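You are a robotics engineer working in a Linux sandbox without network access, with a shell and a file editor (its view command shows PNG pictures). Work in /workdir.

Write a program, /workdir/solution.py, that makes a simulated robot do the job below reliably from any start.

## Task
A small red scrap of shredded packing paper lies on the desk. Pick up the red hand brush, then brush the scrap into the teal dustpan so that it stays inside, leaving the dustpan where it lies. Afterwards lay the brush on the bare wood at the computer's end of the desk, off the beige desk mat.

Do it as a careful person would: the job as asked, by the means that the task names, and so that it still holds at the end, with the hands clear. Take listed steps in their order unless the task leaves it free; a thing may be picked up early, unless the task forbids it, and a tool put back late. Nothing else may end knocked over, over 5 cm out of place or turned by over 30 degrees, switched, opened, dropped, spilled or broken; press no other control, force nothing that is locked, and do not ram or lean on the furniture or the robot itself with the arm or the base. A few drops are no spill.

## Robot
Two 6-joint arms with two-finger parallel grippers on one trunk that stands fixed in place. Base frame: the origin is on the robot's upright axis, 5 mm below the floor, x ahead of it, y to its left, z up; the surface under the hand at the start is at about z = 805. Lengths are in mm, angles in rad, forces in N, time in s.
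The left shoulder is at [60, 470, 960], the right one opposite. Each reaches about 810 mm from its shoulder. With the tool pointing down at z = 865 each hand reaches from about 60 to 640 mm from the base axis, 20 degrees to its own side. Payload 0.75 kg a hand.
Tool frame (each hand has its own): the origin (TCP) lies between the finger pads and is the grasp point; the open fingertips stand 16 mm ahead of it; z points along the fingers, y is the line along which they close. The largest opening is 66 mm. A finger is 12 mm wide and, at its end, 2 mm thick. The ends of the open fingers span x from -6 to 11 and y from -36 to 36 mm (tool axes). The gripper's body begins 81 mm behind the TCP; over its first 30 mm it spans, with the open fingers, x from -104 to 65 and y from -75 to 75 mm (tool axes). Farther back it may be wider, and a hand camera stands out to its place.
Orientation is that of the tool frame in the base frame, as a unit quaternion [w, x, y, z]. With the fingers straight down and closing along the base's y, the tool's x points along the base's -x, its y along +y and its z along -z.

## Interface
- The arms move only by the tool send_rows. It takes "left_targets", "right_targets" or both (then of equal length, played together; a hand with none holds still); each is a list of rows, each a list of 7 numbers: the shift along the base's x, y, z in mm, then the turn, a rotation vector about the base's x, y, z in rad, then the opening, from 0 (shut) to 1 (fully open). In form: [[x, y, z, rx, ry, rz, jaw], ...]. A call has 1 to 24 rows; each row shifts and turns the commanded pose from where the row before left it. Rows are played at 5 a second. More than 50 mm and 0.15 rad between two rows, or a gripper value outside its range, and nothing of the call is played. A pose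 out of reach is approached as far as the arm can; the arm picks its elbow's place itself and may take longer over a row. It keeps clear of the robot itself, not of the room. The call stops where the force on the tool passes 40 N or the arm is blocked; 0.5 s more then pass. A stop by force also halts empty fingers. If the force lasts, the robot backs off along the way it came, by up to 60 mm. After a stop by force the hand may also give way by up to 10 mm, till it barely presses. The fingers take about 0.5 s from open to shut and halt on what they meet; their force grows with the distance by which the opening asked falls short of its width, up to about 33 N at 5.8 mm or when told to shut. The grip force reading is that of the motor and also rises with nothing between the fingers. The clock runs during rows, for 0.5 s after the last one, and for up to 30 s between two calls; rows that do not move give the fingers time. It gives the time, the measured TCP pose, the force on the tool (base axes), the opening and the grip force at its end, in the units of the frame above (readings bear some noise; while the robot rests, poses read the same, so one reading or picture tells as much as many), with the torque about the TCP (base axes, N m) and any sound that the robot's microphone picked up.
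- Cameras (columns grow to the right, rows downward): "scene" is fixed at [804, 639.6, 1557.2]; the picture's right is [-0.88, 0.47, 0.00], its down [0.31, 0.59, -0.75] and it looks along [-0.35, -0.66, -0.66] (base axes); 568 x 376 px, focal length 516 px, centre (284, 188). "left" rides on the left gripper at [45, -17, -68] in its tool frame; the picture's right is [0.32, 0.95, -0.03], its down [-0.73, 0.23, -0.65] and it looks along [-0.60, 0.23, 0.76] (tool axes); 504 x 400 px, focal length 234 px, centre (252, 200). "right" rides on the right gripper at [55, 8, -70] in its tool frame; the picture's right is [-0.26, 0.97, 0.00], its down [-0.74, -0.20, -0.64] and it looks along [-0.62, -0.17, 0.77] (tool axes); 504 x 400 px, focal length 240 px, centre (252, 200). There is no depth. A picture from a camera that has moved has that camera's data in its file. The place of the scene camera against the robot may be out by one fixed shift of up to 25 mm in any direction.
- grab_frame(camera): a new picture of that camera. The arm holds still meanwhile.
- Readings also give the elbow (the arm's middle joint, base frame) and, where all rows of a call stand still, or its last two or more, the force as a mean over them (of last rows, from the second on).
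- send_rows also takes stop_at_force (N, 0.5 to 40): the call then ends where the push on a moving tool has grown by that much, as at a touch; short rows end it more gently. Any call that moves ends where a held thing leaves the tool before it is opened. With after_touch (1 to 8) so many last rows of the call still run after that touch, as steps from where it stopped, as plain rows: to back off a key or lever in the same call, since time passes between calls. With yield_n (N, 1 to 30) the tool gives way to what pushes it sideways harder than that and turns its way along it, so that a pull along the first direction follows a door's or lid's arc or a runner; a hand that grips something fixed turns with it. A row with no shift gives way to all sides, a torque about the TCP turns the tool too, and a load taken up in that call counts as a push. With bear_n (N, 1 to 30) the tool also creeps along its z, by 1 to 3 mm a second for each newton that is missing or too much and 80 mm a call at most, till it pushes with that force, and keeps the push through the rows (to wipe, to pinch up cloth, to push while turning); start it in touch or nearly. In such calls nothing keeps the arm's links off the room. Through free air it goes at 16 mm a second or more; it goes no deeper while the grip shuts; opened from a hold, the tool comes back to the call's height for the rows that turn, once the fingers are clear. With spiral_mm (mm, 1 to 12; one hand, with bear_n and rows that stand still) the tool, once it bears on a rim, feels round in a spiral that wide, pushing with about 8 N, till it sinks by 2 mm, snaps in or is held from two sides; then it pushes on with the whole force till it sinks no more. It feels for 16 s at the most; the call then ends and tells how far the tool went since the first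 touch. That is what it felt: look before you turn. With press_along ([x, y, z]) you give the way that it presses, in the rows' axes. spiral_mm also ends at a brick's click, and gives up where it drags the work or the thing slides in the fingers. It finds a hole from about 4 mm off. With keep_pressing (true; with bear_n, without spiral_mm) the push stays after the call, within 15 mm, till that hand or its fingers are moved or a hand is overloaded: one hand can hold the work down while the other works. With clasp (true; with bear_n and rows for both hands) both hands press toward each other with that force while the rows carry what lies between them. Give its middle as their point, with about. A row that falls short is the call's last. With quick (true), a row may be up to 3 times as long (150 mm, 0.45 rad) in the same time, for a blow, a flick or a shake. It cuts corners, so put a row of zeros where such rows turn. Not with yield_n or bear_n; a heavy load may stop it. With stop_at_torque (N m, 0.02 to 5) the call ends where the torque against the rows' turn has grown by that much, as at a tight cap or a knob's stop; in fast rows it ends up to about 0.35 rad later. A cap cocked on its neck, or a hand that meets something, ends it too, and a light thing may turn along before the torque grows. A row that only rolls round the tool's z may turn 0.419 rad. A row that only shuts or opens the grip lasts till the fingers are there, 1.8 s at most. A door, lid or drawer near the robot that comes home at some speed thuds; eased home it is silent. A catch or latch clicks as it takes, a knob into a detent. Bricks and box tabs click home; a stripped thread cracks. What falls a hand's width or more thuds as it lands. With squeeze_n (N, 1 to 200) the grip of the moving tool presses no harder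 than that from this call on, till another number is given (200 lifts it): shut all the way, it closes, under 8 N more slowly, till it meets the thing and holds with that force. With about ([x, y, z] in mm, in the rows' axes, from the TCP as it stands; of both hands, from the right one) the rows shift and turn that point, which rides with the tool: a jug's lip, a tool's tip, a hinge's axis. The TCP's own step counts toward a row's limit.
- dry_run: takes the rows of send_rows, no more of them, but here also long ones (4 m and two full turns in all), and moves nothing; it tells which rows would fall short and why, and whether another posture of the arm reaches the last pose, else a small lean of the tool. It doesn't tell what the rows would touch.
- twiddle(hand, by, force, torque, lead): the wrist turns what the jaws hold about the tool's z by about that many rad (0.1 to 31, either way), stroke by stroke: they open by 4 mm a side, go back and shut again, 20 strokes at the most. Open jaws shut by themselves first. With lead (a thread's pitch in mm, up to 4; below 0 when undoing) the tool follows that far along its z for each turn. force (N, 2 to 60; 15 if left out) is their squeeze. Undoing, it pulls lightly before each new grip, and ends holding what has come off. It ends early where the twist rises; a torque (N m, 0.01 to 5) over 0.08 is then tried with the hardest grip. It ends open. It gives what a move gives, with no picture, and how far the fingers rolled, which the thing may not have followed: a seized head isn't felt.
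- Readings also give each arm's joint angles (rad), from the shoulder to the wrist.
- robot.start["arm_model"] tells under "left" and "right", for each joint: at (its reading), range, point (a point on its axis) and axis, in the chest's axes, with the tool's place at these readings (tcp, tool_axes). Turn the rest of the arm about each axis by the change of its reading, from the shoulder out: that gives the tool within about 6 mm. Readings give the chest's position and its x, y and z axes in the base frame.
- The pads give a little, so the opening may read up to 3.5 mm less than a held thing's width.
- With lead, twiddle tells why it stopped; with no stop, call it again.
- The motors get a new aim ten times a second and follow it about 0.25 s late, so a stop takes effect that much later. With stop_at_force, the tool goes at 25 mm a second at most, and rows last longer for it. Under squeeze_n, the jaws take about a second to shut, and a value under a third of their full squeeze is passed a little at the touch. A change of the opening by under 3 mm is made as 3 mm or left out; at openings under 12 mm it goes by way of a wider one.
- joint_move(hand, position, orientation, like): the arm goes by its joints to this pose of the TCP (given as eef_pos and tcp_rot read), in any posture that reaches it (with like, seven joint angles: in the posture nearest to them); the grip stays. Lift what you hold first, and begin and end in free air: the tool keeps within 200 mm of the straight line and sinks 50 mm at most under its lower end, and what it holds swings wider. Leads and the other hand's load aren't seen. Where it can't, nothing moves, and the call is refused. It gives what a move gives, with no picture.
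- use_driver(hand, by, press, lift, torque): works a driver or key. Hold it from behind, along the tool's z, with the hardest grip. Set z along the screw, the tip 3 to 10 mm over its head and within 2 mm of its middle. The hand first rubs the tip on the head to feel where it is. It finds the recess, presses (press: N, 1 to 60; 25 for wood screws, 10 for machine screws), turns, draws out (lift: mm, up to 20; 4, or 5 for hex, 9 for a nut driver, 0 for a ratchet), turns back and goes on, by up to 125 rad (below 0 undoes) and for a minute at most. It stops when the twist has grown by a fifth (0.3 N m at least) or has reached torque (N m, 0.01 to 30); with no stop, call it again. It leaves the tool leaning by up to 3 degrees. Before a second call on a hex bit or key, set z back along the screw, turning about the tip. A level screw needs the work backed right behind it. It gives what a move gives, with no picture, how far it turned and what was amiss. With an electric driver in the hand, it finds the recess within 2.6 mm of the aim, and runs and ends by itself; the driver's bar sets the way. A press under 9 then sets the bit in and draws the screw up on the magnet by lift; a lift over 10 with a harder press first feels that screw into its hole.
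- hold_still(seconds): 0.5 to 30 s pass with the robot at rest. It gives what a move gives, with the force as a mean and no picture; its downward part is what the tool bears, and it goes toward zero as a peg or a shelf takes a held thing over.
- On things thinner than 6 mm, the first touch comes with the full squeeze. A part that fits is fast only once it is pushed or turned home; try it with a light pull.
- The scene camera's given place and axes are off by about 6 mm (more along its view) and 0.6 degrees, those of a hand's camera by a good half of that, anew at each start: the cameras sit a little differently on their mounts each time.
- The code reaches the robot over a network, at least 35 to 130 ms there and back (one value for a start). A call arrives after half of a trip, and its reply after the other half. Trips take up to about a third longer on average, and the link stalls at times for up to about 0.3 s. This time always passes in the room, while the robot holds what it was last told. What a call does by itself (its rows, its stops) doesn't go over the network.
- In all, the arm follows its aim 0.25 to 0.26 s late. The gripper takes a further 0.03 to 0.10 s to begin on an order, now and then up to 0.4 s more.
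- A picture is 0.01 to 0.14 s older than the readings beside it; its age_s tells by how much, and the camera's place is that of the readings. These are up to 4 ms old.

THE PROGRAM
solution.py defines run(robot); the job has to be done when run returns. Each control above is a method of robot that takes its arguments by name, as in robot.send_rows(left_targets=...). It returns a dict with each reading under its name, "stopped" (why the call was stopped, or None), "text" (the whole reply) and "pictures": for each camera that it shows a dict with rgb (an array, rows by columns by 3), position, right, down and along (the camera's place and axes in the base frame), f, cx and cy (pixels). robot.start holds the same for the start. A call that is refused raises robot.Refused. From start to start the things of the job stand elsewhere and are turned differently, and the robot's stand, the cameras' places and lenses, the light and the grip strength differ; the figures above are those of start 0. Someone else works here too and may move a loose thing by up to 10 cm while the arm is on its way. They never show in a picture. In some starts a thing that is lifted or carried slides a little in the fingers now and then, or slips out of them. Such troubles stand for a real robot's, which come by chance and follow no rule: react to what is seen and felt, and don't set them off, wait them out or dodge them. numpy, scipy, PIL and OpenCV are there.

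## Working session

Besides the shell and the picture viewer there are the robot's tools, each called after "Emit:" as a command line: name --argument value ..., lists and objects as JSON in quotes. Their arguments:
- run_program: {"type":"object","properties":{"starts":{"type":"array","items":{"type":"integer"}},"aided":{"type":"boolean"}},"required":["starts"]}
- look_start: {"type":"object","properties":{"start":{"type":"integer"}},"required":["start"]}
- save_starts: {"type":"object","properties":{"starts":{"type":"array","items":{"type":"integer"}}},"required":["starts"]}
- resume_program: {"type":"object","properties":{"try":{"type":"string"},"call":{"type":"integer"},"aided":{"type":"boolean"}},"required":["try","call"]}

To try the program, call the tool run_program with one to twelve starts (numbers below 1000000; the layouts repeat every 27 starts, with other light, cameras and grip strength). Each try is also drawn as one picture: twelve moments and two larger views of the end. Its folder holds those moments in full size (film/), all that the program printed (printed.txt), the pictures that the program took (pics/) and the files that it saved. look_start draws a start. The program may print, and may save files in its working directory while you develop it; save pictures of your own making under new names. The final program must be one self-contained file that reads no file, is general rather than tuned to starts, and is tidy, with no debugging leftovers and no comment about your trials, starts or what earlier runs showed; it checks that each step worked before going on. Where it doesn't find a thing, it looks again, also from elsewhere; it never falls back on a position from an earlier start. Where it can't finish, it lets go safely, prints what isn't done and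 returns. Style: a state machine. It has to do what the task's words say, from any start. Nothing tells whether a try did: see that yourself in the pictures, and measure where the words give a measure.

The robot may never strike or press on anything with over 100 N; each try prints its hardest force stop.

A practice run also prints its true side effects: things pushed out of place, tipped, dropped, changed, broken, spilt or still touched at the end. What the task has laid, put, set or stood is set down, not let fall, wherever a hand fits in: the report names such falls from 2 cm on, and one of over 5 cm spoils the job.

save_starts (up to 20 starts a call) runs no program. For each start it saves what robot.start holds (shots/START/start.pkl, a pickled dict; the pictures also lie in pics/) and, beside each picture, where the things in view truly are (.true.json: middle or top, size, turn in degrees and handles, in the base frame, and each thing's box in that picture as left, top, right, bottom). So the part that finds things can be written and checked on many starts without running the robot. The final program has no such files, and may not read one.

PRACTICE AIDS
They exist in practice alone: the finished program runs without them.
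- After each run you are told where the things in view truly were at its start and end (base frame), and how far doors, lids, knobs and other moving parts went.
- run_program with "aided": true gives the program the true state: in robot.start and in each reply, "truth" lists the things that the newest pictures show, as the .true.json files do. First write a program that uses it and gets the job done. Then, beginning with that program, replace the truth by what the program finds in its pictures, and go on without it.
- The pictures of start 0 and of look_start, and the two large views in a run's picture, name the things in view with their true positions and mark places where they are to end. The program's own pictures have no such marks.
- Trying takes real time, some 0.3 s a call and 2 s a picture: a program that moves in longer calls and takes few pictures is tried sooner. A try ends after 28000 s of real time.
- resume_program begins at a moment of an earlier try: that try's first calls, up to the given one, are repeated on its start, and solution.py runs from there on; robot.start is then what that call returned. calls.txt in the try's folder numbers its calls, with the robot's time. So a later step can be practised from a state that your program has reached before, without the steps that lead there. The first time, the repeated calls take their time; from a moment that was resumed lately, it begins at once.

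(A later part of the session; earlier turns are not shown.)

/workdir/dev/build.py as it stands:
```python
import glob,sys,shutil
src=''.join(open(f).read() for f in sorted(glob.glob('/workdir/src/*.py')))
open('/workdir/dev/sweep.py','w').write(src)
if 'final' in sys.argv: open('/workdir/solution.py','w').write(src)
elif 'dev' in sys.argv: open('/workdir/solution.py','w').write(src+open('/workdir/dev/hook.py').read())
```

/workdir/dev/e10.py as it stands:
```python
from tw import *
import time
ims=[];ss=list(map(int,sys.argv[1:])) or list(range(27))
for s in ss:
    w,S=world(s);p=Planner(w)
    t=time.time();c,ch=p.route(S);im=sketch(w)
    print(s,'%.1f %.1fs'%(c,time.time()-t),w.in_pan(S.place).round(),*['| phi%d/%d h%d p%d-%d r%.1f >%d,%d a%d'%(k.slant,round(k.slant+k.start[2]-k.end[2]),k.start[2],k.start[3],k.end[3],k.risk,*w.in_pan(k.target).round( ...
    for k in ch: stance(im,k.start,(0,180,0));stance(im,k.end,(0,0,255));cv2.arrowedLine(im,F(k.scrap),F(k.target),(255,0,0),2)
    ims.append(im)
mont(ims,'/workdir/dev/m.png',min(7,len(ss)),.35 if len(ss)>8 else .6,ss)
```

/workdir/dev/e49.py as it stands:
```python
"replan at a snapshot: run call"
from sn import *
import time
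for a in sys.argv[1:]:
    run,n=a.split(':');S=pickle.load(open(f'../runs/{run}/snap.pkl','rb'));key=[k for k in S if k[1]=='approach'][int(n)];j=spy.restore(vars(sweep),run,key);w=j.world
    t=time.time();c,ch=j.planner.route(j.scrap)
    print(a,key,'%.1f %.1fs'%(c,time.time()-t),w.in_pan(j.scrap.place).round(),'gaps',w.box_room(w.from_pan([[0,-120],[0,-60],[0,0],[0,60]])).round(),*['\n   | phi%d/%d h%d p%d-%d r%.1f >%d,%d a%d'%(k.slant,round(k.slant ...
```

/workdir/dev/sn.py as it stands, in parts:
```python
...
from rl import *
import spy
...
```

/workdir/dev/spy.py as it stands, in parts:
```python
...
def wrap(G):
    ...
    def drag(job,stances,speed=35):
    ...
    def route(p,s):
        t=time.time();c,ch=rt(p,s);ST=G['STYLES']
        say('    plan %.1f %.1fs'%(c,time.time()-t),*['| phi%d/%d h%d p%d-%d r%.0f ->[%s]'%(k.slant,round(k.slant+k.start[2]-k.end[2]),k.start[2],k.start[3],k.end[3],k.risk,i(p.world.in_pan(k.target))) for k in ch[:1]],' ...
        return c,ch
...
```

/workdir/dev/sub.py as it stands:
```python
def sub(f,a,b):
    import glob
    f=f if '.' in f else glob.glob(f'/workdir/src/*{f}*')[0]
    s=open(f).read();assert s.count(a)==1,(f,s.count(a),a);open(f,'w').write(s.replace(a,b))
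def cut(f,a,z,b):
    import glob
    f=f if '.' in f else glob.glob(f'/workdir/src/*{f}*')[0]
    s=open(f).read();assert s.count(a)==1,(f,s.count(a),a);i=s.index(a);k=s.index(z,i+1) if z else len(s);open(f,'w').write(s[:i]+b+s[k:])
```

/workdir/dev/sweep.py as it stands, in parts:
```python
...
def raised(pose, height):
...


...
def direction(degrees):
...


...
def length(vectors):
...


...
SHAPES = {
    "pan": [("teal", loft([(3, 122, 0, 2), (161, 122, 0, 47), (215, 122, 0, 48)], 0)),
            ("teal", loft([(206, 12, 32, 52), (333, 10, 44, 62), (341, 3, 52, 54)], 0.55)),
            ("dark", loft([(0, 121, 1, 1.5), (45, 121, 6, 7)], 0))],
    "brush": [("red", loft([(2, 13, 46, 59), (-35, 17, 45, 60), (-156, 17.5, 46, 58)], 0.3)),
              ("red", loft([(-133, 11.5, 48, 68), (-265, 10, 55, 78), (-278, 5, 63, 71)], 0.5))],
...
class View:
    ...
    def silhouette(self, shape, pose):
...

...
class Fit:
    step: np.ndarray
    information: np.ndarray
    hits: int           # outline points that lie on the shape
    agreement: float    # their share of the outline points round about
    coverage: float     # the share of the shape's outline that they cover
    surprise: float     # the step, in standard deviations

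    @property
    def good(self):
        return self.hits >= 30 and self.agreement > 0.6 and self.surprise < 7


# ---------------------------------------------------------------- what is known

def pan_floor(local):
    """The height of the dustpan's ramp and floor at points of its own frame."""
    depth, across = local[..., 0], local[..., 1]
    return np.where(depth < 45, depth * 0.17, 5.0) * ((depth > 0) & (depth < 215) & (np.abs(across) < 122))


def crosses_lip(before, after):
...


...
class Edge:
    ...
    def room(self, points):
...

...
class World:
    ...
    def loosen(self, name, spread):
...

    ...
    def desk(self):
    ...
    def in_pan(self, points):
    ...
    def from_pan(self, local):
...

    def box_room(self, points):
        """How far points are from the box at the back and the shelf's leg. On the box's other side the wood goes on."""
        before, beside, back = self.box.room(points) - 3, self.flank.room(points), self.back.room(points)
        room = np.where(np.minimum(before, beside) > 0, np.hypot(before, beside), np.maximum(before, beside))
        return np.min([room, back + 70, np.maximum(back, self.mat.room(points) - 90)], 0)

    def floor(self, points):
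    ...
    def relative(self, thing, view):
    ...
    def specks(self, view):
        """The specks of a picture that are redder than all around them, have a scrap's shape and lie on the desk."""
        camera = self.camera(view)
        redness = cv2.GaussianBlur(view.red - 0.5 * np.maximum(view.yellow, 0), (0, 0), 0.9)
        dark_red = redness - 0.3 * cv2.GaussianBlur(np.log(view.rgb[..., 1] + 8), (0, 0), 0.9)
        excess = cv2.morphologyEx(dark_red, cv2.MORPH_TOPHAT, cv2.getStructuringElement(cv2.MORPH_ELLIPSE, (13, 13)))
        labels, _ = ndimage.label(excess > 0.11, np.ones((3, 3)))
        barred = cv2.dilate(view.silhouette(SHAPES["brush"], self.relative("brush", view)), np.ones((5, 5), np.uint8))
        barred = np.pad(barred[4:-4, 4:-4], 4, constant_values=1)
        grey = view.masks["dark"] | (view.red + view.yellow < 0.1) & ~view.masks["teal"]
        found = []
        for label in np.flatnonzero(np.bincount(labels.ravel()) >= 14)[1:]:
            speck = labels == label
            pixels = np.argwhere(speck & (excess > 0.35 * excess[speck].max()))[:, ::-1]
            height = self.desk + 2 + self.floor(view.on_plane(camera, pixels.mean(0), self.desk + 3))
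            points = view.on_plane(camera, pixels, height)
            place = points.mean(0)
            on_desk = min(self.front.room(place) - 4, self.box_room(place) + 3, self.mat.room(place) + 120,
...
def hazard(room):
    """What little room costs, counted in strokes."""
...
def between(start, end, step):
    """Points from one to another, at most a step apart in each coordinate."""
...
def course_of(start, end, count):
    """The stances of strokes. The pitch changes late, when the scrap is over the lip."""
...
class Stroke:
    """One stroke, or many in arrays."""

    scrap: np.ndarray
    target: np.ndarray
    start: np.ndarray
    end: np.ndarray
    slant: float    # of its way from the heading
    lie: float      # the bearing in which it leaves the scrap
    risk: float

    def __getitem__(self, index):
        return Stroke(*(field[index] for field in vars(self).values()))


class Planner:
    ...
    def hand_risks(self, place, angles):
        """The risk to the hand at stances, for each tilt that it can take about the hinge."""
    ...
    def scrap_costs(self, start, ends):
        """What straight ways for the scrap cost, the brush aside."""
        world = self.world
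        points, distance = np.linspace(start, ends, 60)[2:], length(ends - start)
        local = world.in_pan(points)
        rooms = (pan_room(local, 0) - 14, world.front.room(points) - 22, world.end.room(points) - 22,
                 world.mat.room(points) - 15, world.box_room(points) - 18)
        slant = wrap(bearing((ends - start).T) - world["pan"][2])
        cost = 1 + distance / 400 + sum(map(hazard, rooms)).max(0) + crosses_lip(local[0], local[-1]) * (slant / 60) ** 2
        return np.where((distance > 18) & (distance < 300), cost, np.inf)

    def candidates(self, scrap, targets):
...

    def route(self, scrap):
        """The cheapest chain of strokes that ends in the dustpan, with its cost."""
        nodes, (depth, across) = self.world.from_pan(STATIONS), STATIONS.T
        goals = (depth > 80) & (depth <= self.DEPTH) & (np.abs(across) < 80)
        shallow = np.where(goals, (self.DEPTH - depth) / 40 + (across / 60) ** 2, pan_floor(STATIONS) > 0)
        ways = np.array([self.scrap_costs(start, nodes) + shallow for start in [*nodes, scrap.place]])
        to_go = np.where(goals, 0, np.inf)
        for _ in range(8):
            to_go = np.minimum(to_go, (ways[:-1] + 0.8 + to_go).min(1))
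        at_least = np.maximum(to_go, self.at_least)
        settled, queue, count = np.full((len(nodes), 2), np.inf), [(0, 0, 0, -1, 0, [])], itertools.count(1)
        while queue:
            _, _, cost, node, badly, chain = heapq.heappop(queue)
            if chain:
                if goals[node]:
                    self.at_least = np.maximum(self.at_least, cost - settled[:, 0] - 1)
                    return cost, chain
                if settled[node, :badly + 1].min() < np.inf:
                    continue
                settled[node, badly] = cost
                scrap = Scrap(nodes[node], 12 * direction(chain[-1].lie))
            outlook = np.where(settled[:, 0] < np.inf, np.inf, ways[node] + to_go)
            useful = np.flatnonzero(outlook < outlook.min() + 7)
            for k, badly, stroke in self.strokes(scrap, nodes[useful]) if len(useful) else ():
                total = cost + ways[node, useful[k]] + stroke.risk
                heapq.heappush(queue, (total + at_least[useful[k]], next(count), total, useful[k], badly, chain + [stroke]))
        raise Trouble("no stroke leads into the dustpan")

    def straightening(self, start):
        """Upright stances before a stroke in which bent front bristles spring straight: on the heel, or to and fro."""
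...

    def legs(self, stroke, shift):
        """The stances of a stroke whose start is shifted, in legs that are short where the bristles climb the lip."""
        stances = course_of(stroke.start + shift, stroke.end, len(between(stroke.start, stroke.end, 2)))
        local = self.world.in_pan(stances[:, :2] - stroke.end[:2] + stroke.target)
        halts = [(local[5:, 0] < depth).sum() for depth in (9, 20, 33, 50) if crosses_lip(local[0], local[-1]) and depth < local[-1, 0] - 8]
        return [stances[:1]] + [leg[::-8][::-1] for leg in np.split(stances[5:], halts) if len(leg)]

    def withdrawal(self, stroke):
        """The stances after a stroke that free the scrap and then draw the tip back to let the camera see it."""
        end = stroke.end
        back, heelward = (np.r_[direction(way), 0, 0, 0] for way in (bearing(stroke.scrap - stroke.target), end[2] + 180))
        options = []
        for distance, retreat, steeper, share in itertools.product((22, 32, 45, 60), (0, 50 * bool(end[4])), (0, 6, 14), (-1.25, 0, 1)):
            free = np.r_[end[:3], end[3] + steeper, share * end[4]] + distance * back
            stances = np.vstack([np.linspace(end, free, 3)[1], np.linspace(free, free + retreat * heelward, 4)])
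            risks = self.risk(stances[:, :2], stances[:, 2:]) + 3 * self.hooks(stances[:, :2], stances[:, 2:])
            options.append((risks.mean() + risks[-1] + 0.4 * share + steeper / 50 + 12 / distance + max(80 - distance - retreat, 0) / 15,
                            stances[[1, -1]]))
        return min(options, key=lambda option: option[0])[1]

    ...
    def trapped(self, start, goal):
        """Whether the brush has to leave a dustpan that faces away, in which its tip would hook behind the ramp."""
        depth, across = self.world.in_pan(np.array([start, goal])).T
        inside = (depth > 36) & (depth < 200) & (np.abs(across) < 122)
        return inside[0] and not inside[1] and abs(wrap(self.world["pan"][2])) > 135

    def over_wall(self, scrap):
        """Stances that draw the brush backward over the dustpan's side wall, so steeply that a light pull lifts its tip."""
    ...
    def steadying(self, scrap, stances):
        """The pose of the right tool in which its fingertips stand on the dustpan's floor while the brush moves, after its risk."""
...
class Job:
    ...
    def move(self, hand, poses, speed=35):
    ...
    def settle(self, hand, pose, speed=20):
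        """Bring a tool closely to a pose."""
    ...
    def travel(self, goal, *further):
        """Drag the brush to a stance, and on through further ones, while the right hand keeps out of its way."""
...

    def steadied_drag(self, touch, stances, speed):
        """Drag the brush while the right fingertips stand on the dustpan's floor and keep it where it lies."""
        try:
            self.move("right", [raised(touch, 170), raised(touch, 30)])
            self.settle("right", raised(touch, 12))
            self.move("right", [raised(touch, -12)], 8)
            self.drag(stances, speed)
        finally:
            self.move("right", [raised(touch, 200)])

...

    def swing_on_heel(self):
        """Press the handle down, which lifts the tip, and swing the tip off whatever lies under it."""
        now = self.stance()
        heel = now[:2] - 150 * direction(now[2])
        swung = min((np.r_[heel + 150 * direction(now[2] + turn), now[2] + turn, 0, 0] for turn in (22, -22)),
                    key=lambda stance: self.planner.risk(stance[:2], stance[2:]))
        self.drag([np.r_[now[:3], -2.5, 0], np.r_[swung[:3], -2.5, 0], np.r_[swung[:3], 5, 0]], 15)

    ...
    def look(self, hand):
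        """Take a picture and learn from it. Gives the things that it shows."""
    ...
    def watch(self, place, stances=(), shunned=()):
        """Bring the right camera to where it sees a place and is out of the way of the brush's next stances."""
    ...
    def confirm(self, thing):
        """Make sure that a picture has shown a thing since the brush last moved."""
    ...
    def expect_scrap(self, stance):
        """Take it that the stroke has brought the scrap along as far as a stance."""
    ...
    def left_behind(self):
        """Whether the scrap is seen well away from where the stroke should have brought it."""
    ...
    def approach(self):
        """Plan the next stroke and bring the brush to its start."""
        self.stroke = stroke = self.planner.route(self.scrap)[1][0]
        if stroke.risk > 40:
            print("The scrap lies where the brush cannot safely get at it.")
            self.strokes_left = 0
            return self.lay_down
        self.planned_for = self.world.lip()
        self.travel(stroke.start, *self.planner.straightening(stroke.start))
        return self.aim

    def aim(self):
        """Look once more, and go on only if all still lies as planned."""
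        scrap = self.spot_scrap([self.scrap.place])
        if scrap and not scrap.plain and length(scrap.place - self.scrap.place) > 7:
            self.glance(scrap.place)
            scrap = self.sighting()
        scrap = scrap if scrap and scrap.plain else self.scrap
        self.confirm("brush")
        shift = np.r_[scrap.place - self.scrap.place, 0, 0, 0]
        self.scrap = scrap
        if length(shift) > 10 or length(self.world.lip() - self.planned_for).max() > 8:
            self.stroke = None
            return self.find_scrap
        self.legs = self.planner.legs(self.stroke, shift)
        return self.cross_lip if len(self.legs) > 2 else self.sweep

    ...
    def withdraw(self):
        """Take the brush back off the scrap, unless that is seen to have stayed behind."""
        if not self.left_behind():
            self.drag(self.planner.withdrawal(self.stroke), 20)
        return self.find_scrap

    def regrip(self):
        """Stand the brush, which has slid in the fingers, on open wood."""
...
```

```bash
cd /workdir/dev; cat > ed.py <<'EOF'
from sub import *
sub('world','''    def box_room(self, points):
        """How far points are from the box at the back and the shelf's leg. On the box's other side the wood goes on."""
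        before, beside, back = self.box.room(points) - 3, self.flank.room(points), self.back.room(points)
''','''    @property
    def faces_away(self):
        """Whether the dustpan opens toward the back of the desk."""
        return abs(wrap(self["pan"][2])) > 135

    def box_room(self, points, yielding=False):
        """How far points are from the box at the back and the shelf's leg. On the box's other side the wood goes on.

        The box is light. Where the brush rubs along it, it yields a few mm, as far as the wall behind it allows.
        """
        before, beside, back = self.box.room(points) - 3, self.flank.room(points), self.back.room(points)
        before = np.maximum(before, back + 12) if yielding else before
''')
sub('world','''        barred = np.pad(barred[4:-4, 4:-4], 4, constant_values=1)
''','''        barred |= view.silhouette(SHAPES["pan"][1:2], self.relative("pan", view))
        barred = np.pad(barred[4:-4, 4:-4], 4, constant_values=1)
''')
sub('plan','''and abs(wrap(self.world["pan"][2])) > 135''','''and self.world.faces_away''')
sub('plan','''    risk: float

    def __getitem__(self, index):
        return Stroke(*(field[index] for field in vars(self).values()))
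''','''    risk: float
    lead_in = ()    # the stances that bring the scrap along the lip to the start

    def __getitem__(self, index):
        return Stroke(*(field[index] for field in vars(self).values()))
''')
sub('plan','''world.mat.room(points) - 15, world.box_room(points) - 18)''','''world.mat.room(points) - 15, world.box_room(points) - 4, world.box_room(points, yielding=True) - 18)''')
sub('plan','''        return np.where((distance > 18) & (distance < 300), cost, np.inf)
''','''        through_wall = (np.diff(pan_floor(local) > 0, axis=0) & (local[1:, :, 0] > 12)).any(0)
        return np.where((distance > 10) & (distance < 300) & ~through_wall, cost, np.inf)
''')
sub('plan','''    def route(self, scrap):''','''    def behind_pan(self, places):
        """Whether places lie along the lip of a dustpan that faces away, or just short of its left corner."""
        depth, across = np.moveaxis(self.world.in_pan(places), -1, 0)
        return self.world.faces_away & (depth > -42) & (depth < 4) & (across > -172) & (across < 70)

    def round_corner(self, scrap):
        """The stroke for a scrap behind the dustpan, where there is no room to set the brush down.

        The side of the bristles pushes the scrap past the corner. The tip runs on along
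        the lip while the brush turns about the low end of the wall, and then sweeps inward.
        """
        world = self.world

        def stance(depth, across, angle, pitch, lean):
            return np.r_[world.from_pan([depth, across]), wrap(world["pan"][2] + 90 + angle), pitch, lean]

        def angle_at(across):
            return np.interp(across, [-121, -107, -89, -66, -42], [76, 58, 42, 30, 18])

        def strain(choice):
            reach = self.hand_risks(*np.split(stance(-26, last, choice[0], 3, choice[1]), [2])).min()
            return reach / 2 + max(choice[0] - 20, 0) ** 2 / 60 + (choice[1] - 22) / 8

        rear, front = sorted(world.in_pan(scrap.place + [scrap.half, -scrap.half]), key=lambda end: end[1])
        first, last, steepest = min(rear[1] - 26, -160), max(rear[1] + 32, -42), angle_at(rear[1] - 15)
        least, lean = min(itertools.product(range(18, 50), (22, 29)), key=strain)
        wanted = min(rear[0] - 4, front[0] + 4) - 5 - 10 * np.cos(np.radians(steepest))
        limit = 11 - world.box_room(world.from_pan([0, rear[1]]), yielding=True)
        line = max(min(wanted, -27), limit)
        way = [stance(np.interp(across, [rear[1] + 30, rear[1] + 90], [line, -25]), across, np.clip(angle_at(across), least, max(steepest, least)),
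                      3, np.interp(across, [-89, -42], [22, lean])) for across in [first, *between(-121, last, 16)]]
        end = stance(95, np.clip(45, last, last + 55), max(least, 33), np.clip(7 - last / 7, 6, 13), 17)
        # A scrap that points inward turns crosswise as it is pushed, and must still clear the corner.
        swing = np.interp(front[0] - rear[0], [6, 12, 25], [0, 13, 0]) * np.clip((-122 - front[1]) / 10, 0, 1)
        short = [depth for depth, across in np.linspace(rear, front, 9) if across < -121]
        risk = 1 + strain((least, lean)) + hazard(wanted - limit + 6) + hazard(-1 - swing - max(short, default=-50))
        stroke = Stroke(scrap.place, end[:2] + 17 * direction(end[2] - 155), way[-1], end, -88, end[2], risk)
        stroke.lead_in = way[:-1]
        return stroke

    def route(self, scrap):''')
sub('plan','''        to_go = np.where(goals, 0, np.inf)
''','''        to_go = np.where(goals, 0, np.where(self.behind_pan(nodes), 2.5, np.inf))
''')
sub('plan','''            outlook = np.where(settled''','''            if self.behind_pan(scrap.place):
                stroke = self.round_corner(scrap)
                heapq.heappush(queue, (cost + 1.5 + stroke.risk, next(count), cost + 1.5 + stroke.risk, goals.argmax(), 0, chain + [stroke]))
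            outlook = np.where(settled''')
cut('plan','    def legs(self','    def withdrawal','''    def legs(self, stroke, shift):
        """The stances of a stroke whose start is shifted, in legs that are short along the lip and where the bristles climb it."""
        start = stroke.start if stroke.lead_in else stroke.start + shift
        stances = course_of(start, stroke.end, len(between(start, stroke.end, 2)))
        local = self.world.in_pan(stances[:, :2] - stroke.end[:2] + stroke.target)
        halts = [(local[5:, 0] < depth).sum() for depth in (9, 20, 33, 50) if crosses_lip(local[0], local[-1]) and depth < local[-1, 0] - 8]
        return [stance[None] for stance in (*stroke.lead_in, start)] + [leg[::-8][::-1] for leg in np.split(stances[5:], halts) if len(leg)]

''')
sub('job','''        self.travel(stroke.start, *self.planner.straightening(stroke.start))
''','''        first = [*stroke.lead_in, stroke.start][0]
        self.travel(first, *self.planner.straightening(first))
''')
cut('job','    def steadied_drag','    def swing_on_heel','''    def steadied_drag(self, touch, legs, speed):
        """Drag the brush while the right fingertips stand on the dustpan's floor and keep it where it lies."""
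        try:
            self.move("right", [raised(touch, 170), raised(touch, 30)])
            self.settle("right", raised(touch, 12))
            self.move("right", [raised(touch, -12)], 8)
            for leg in legs:
                self.drag(leg, speed)
        finally:
            self.world.loosen("pan", [4, 4, 1])
            self.move("right", [raised(touch, 200)])

    def leave_pan(self):
        """Draw the brush out over the side wall."""
        stances = self.planner.over_wall(self.scrap)
        self.travel(stances[0])
        self.steadied_drag(self.planner.steadying(self.scrap, stances)[1], [stances[1:]], 20)
        self.confirm("pan")

''')
cut('job','        return self.cross_lip if len','    def withdraw','''        return self.push_in if pan_floor(self.world.in_pan(self.stroke.target)) else self.sweep

    def push_in(self):
        """Push the scrap up the ramp while the right hand steadies the dustpan, and on to its target if that hand has room."""
        lead = len(self.stroke.lead_in)
        for count in (len(self.legs), max(len(self.legs) - 1, 2)):
            stances = np.vstack(self.legs[:count])
            risk, touch = self.planner.steadying(self.scrap, stances)
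            if risk < (4 if self.world.faces_away else 2):
                self.steadied_drag(touch, [*self.legs[:lead], stances[lead:]], 30)
                self.expect_scrap(stances[-1])
                self.legs = self.legs[count:]
                if not self.legs:
                    return self.withdraw
                return self.find_scrap if self.left_behind() else self.sweep
        return self.ease_in

    def ease_in(self):
        """Where the right hand cannot steady the dustpan, push the scrap up the ramp only as long as that stays put."""
        *climb, rest = self.legs
        lip, lead = self.world.lip(), len(self.stroke.lead_in) + 1
        self.watch(self.stroke.target, np.vstack(climb))
        self.drag(np.vstack(climb[:lead]))
        for leg in climb[lead:]:
            self.drag(leg, 30)
            self.expect_scrap(leg[-1])
            self.world.loosen("pan", [4, 4, 1])
            self.look("right")
            if length(self.world.lip() - lip).max() > 7:
                self.stroke.end = leg[-1]
                return self.withdraw
        self.legs = [rest]
        return self.find_scrap if climb[lead:] and self.left_behind() else self.sweep

    def sweep(self):
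        """Push the scrap to its target."""
        self.watch(self.stroke.target, np.vstack([*self.legs, self.planner.withdrawal(self.stroke)]))
        self.expect_scrap(self.stroke.end)
        for leg in self.legs:
            self.drag(leg, 20 if self.world.floor(self.stroke.target) else 30)
        self.look("right")
        return self.withdraw

''')
sub('job','''        if not self.left_behind():
            self.drag(self.planner.withdrawal(self.stroke), 20)
''','''        if not self.left_behind():
            stances = self.planner.withdrawal(self.stroke)
            self.watch(self.scrap.place, stances)
            self.drag(stances, 20)
''')
sub('spy.py',"""'| phi%d/%d h%d p%d-%d r%.0f ->[%s]'%(""","""'| %sphi%d/%d h%d p%d-%d r%.0f ->[%s]'%('CORNER '*bool(k.lead_in),""")
sub('e10.py',"""'| phi%d/%d h%d p%d-%d r%.1f >%d,%d a%d'%(""","""'| %sphi%d/%d h%d p%d-%d r%.1f >%d,%d a%d'%('C '*bool(k.lead_in),""")
sub('e49.py',"""   | phi%d/%d h%d p%d-%d r%.1f >%d,%d a%d'%(""","""   | %sphi%d/%d h%d p%d-%d r%.1f >%d,%d a%d'%('C '*bool(k.lead_in),""")
EOF
python ed.py; python build.py dev; python e10.py 3 23 25 13 2 16 19 24 & python e49.py 061_start484:1 061_start484:5 061_start457:1 061_start435:3| tr -d '\n' | sed 's/061_/\n/g; s/   |/ |/g' > a.txt; wait; cat a.txt
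```

```text
start484:1 (37, 'approach') 18.0 0.8s [ 297. -171.] gaps [24. 30. 35. 50.]  | phi88/88 h-83 p10-10 r0.5 >180,-178 a1  | phi-8/-8 h0 p12-12 r9.5 >-15,-146 a88  | C phi-88/-101 h-69 p3-13 r1.3 >109,4 a123
start484:5 (97, 'approach') 15.2 0.7s [  -8. -148.] gaps [31. 37. 43. 60.]  | phi-8/-8 h1 p12-12 r8.7 >-22,-146 a90  | C phi-88/-101 h-69 p3-13 r1.2 >109,4 a123
start457:1 (39, 'approach') 18.6 0.8s [ 255. -172.] gaps [24. 30. 36. 50.]  | phi-8/-8 h5 p12-12 r10.7 >-15,-160 a95  | C phi-88/-103 h-71 p3-13 r1.8 >109,4 a123
start435:3 (67, 'approach') 2.8 0.7s [-21. -85.] gaps [38. 40. 42. 83.]  | C phi-88/-100 h-72 p3-13 r1.3 >109,4 a123Traceback (most recent call last):
  File "/workdir/dev/e10.py", line 5, in <module>
    w,S=world(s);p=Planner(w)
        ~~~~~^^^
  File "/workdir/dev/tw.py", line 12, in world
    w.reset('grip',[-253,0,64,0,0]);S=T['paper shred']
    ~~~~~~~^^^^^^^^^^^^^^^^^^^^^^^^
  File "/workdir/dev/sweep.py", line 468, in reset
    self.state[block] = value
    ~~~~~~~~~~^^^^^^^
ValueError: could not broadcast input array from shape (5,) into shape (3,)
```

```bash
cd /workdir; ls; ls dev src; wc -l src/*.py
```

```text
dev
pics
runs
shots
solution.py
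src
src_052
src_055
src_056
src_059
src_060
src_label
start0
dev:
__pycache__
a.txt
again.py
b.txt
build.py
cal.py
camp.py
camp2.py
corner.py
crops.pkl
crops.py
data
data.py
e1.py
e10.py
e11.py
e12.py
e13.py
e14.py
e15.py
e16.py
e17.py
e18.py
e19.py
e2.py
e20.py
e21.py
e22.py
e23.py
e24.py
e25.py
e26.py
e27.py
e28.py
e29.py
e3.py
e30.py
e31.py
e32.py
e33.py
e34.py
e35.py
e36.py
e37.py
e38.py
e39.py
e4.py
e40.py
e41.py
e42.py
e43.py
e44.py
e45.py
e46.py
e47.py
e48.py
e49.py
e5.py
e50.py
e51.py
e52.py
e53.py
e54.py
e55.py
e56.py
e57.py
e6.py
e7.py
e8.py
e9.py
ed.py
ex.py
foot.pkl
good_050.py
hook.py
hook2.py
hook3.py
jerr.pkl
jerr2.pkl
kin.py
lag.py
lay.py
log.sh
m.png
m1.png
m2.png
mont.py
old_061.py
p1.py
p2.py
p3.py
p4.py
par.py
paths.py
pc.py
pics.py
pm.py
po.py
rake.py
rect.py
replay.py
res.py
rig.py
rl.py
shape.py
sn.py
spy.py
sub.py
sweep.py
truth.py
tw.py
vlib.py
wlib.py
xlib.py
ylib.py
zlib_.py

src:
00_head.py
10_arm.py
20_view.py
30_world.py
40_plan.py
50_job.py
   89 src/00_head.py
  114 src/10_arm.py
  160 src/20_view.py
  362 src/30_world.py
  500 src/40_plan.py
  512 src/50_job.py
 1737 total
```

```bash
cd /workdir; cat src/00_head.py src/10_arm.py
```

```text
"""Brush a scrap of paper into a dustpan, then lay the brush on the bare wood.

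The left hand works the brush and the right hand carries the camera that watches it.
Held by the end of its handle, the brush hinges between the finger pads, so its front
bristles stay on the desk under their own weight. Every picture of the dustpan and the
brush also refines the calibration of the arms and cameras. Lengths are in mm; angles
are in rad, except for those of the brush and of the plans, which are in degrees.
"""
import heapq
import itertools
from dataclasses import dataclass

import cv2
import numpy as np
from scipy import ndimage
from scipy.spatial.transform import Rotation


class Trouble(Exception):
    """A step did not work."""


# ---------------------------------------------------------------- geometry

DOWN = np.diag([-1.0, 1.0, -1.0])


def frame(rotation, position):
    out = np.tile(np.eye(4), (*np.shape(rotation)[:-2], 1, 1))
    out[..., :3, :3], out[..., :3, 3] = rotation, position
    return out


def nudge(step):
    """The frame of a shift and a rotation vector."""
    return frame(cv2.Rodrigues(np.array(step[3:], float))[0], step[:3])


def turn_of(rotation):
    return Rotation.from_matrix(rotation).as_rotvec()


def difference(goal, start):
    """The shift and turn, in base axes, that lead from one frame to another."""
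    return np.r_[goal[:3, 3] - start[:3, 3], turn_of(goal[:3, :3] @ start[:3, :3].T)]


def advance(start, step):
    return frame(nudge(step)[:3, :3] @ start[:3, :3], start[:3, 3] + step[:3])


def raised(pose, height):
    return frame(pose[:3, :3], pose[:3, 3] + [0, 0, height])


def apply(pose, points):
    return np.asarray(points) @ np.swapaxes(pose[..., :3, :3], -1, -2) + (pose[:3, 3] if pose.ndim == 2 else pose[:, None, :3, 3])


def spin(degrees, axis, toward):
    """Rotations that turn one axis toward another."""
    out = np.tile(np.eye(3), (*np.shape(degrees), 1, 1))
    cosine, sine = np.cos(np.radians(degrees)), np.sin(np.radians(degrees))
    out[..., axis, axis] = out[..., toward, toward] = cosine
    out[..., toward, axis], out[..., axis, toward] = sine, -sine
    return out


def attitude(heading, pitch=0.0, lean=0.0):
    """Rotations by a heading, then a lean about that heading, then a nose-down pitch."""
    return spin(heading, 0, 1) @ spin(lean, 1, 2) @ spin(pitch, 2, 0)


def direction(degrees):
    return np.stack([np.cos(np.radians(degrees)), np.sin(np.radians(degrees))], -1)


def bearing(vector):
    return np.degrees(np.arctan2(vector[1], vector[0]))


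def wrap(degrees):
    return (degrees + 180) % 360 - 180


def length(vectors):
    return np.linalg.norm(vectors, axis=-1)


# ---------------------------------------------------------------- arms

class Arm:
    """One arm's kinematics and its motion, with an allowance for the joints' friction and give."""

    JOINTS = [0, 1, 3, 4, 5, 6]
    PLAY = np.array([0.003, 0.021, 0.009, 0.006, 0.007, 0.003])
    GIVE = np.array([0, 5, 3, 16, 0, 0]) * 1e-5     # for each mm of lever that the hand's weight has
    WRIST = 200.0   # from the TCP
    SPAN = 606      # from shoulder to wrist, with a straight elbow
    REACH = 578     # a straighter arm reads its friction as a collision

    def __init__(self, robot, hand):
        self.robot, self.hand = robot, hand
        model = robot.start["arm_model"][hand]
        chest = np.array(robot.start["chest position"])
        self.zero = np.array(model["at"])[self.JOINTS]
        self.limits = np.array(model["range"])[self.JOINTS]
        self.points = np.array(model["point"])[self.JOINTS] + chest
        axes = np.array(model["axis"])[self.JOINTS]
        self.axes = axes / length(axes)[:, None]
        tool_axes = Rotation.from_matrix(np.array(model["tool_axes"]).T).as_matrix()
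        self.tool = frame(tool_axes, model["tcp"] + chest)
        self.shoulder = self.points[1]
        self.trend = np.zeros(6)
        self.jaw = 1.0
        self.read(robot.start)
        self.home, self.aim = self.measured, self.joints
        self.command = self.forward(self.joints - self.sag(self.joints))

    def read(self, reply):
        w, x, y, z = reply[self.hand + "_tcp_rot"]
        rotation = Rotation.from_quat([x, y, z, w]).as_matrix()
        self.measured = frame(rotation, reply[self.hand + "_eef_pos"])
        angles = np.array(reply[self.hand + "_joint angles"])[self.JOINTS]
        self.joints = self.inverse(self.measured, angles)[0]
        self.width = reply[self.hand + "_grip_width"]

    def links(self, joints):
        poses = [np.eye(4)]
        for axis, point, angle in zip(self.axes, self.points, joints - self.zero):
            rotation = cv2.Rodrigues(axis * angle)[0]
            poses.append(poses[-1] @ frame(rotation, point - rotation @ point))
        return poses

    def forward(self, joints):
        return self.links(joints)[-1] @ self.tool

    def slope(self, links, point):
        """How a point of the tool shifts and turns with each joint."""
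        axes = np.array([link[:3, :3] @ axis for link, axis in zip(links, self.axes)])
        pivots = np.array([apply(link, pivot) for link, pivot in zip(links, self.points)])
        return np.hstack([np.cross(axes, point - pivots), axes])

    def sag(self, joints):
        links = self.links(joints)
        return -self.GIVE * self.slope(links, apply(links[-1] @ self.tool, [0, 0, -self.WRIST / 2]))[:, 2]

    def inverse(self, goal, joints):
        """The joint angles near the given ones that reach a pose, and the remaining error."""
        weight = np.repeat([1.0, self.WRIST], 3)
        for _ in range(60):
            links = self.links(joints)
            pose = links[-1] @ self.tool
            error = difference(goal, pose) * weight
            if length(error) < 0.01:
                break
            slope = self.slope(links, pose[:3, 3]) * weight
            step = np.linalg.solve(slope @ slope.T + 4 * np.eye(6), slope @ error)
            joints = np.clip(joints + step / max(1, np.abs(step).max() / 0.3), *self.limits.T)
        return joints, length(error)

    def rooms(self, tcp, along):
        """How far tools with these places and z axes are from a stretched arm, a folded arm and a straight wrist."""
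        wrist = tcp - self.WRIST * along - self.shoulder
        stretch, level = length(wrist), length(wrist[..., :2])
        forearm = np.arctan2(wrist[..., 2], level) - np.arccos(np.minimum(stretch / self.SPAN, 1))
        straight = (wrist[..., :2] * along[..., :2]).sum(-1) / level * np.cos(forearm) + along[..., 2] * np.sin(forearm)
        return self.REACH - stretch, (level - 170) / 2, np.degrees(np.arccos(np.clip(straight, -1, 1))) - 14

    def within_reach(self, pose):
        """A pose, drawn toward the shoulder if it would overstretch the arm."""
        wrist = apply(pose, [0, 0, -self.WRIST]) - self.shoulder
        return frame(pose[:3, :3], pose[:3, 3] + wrist * min((self.REACH + 7) / length(wrist) - 1, 0))

    def send(self, rows, quick=False):
        for first in range(0, len(rows), 24):
            batch = [[*map(float, row), self.jaw] for row in rows[first:first + 24]]
            reply = self.robot.send_rows(**{self.hand + "_targets": batch}, quick=quick)
            self.read(reply)
            trouble = reply["stopped"] or next((key for key in reply if "out of reach" in key), None)
            if trouble:
                self.command, self.aim = self.measured, self.joints
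                raise Trouble(trouble)

    def follow(self, path, quick=False):
        """Run through joint angles. Where the joints come to rest tells where the robot holds its commanded pose to be."""
        rows = []
        for joints in path:
            self.trend = np.clip(self.trend + (joints - self.aim) / 0.001, -1, 1)
            command = self.forward(joints + self.PLAY * self.trend - self.sag(joints))
            step = difference(command, self.command)
            parts = int(max(length(step[:3]) / 49, length(step[3:]) / 0.149) / (3 if quick else 1)) + 1
            rows += [step / parts] * parts
            self.command, self.aim = command, joints
        self.send(rows, quick)
        miss = np.clip(self.joints - self.aim, -0.04, 0.04)
        self.command = advance(self.command, 0.35 * difference(self.forward(self.aim + miss), self.forward(self.aim)))

    def set_jaw(self, opening):
        self.jaw = float(opening)
        self.send(np.zeros((3, 6)))
```

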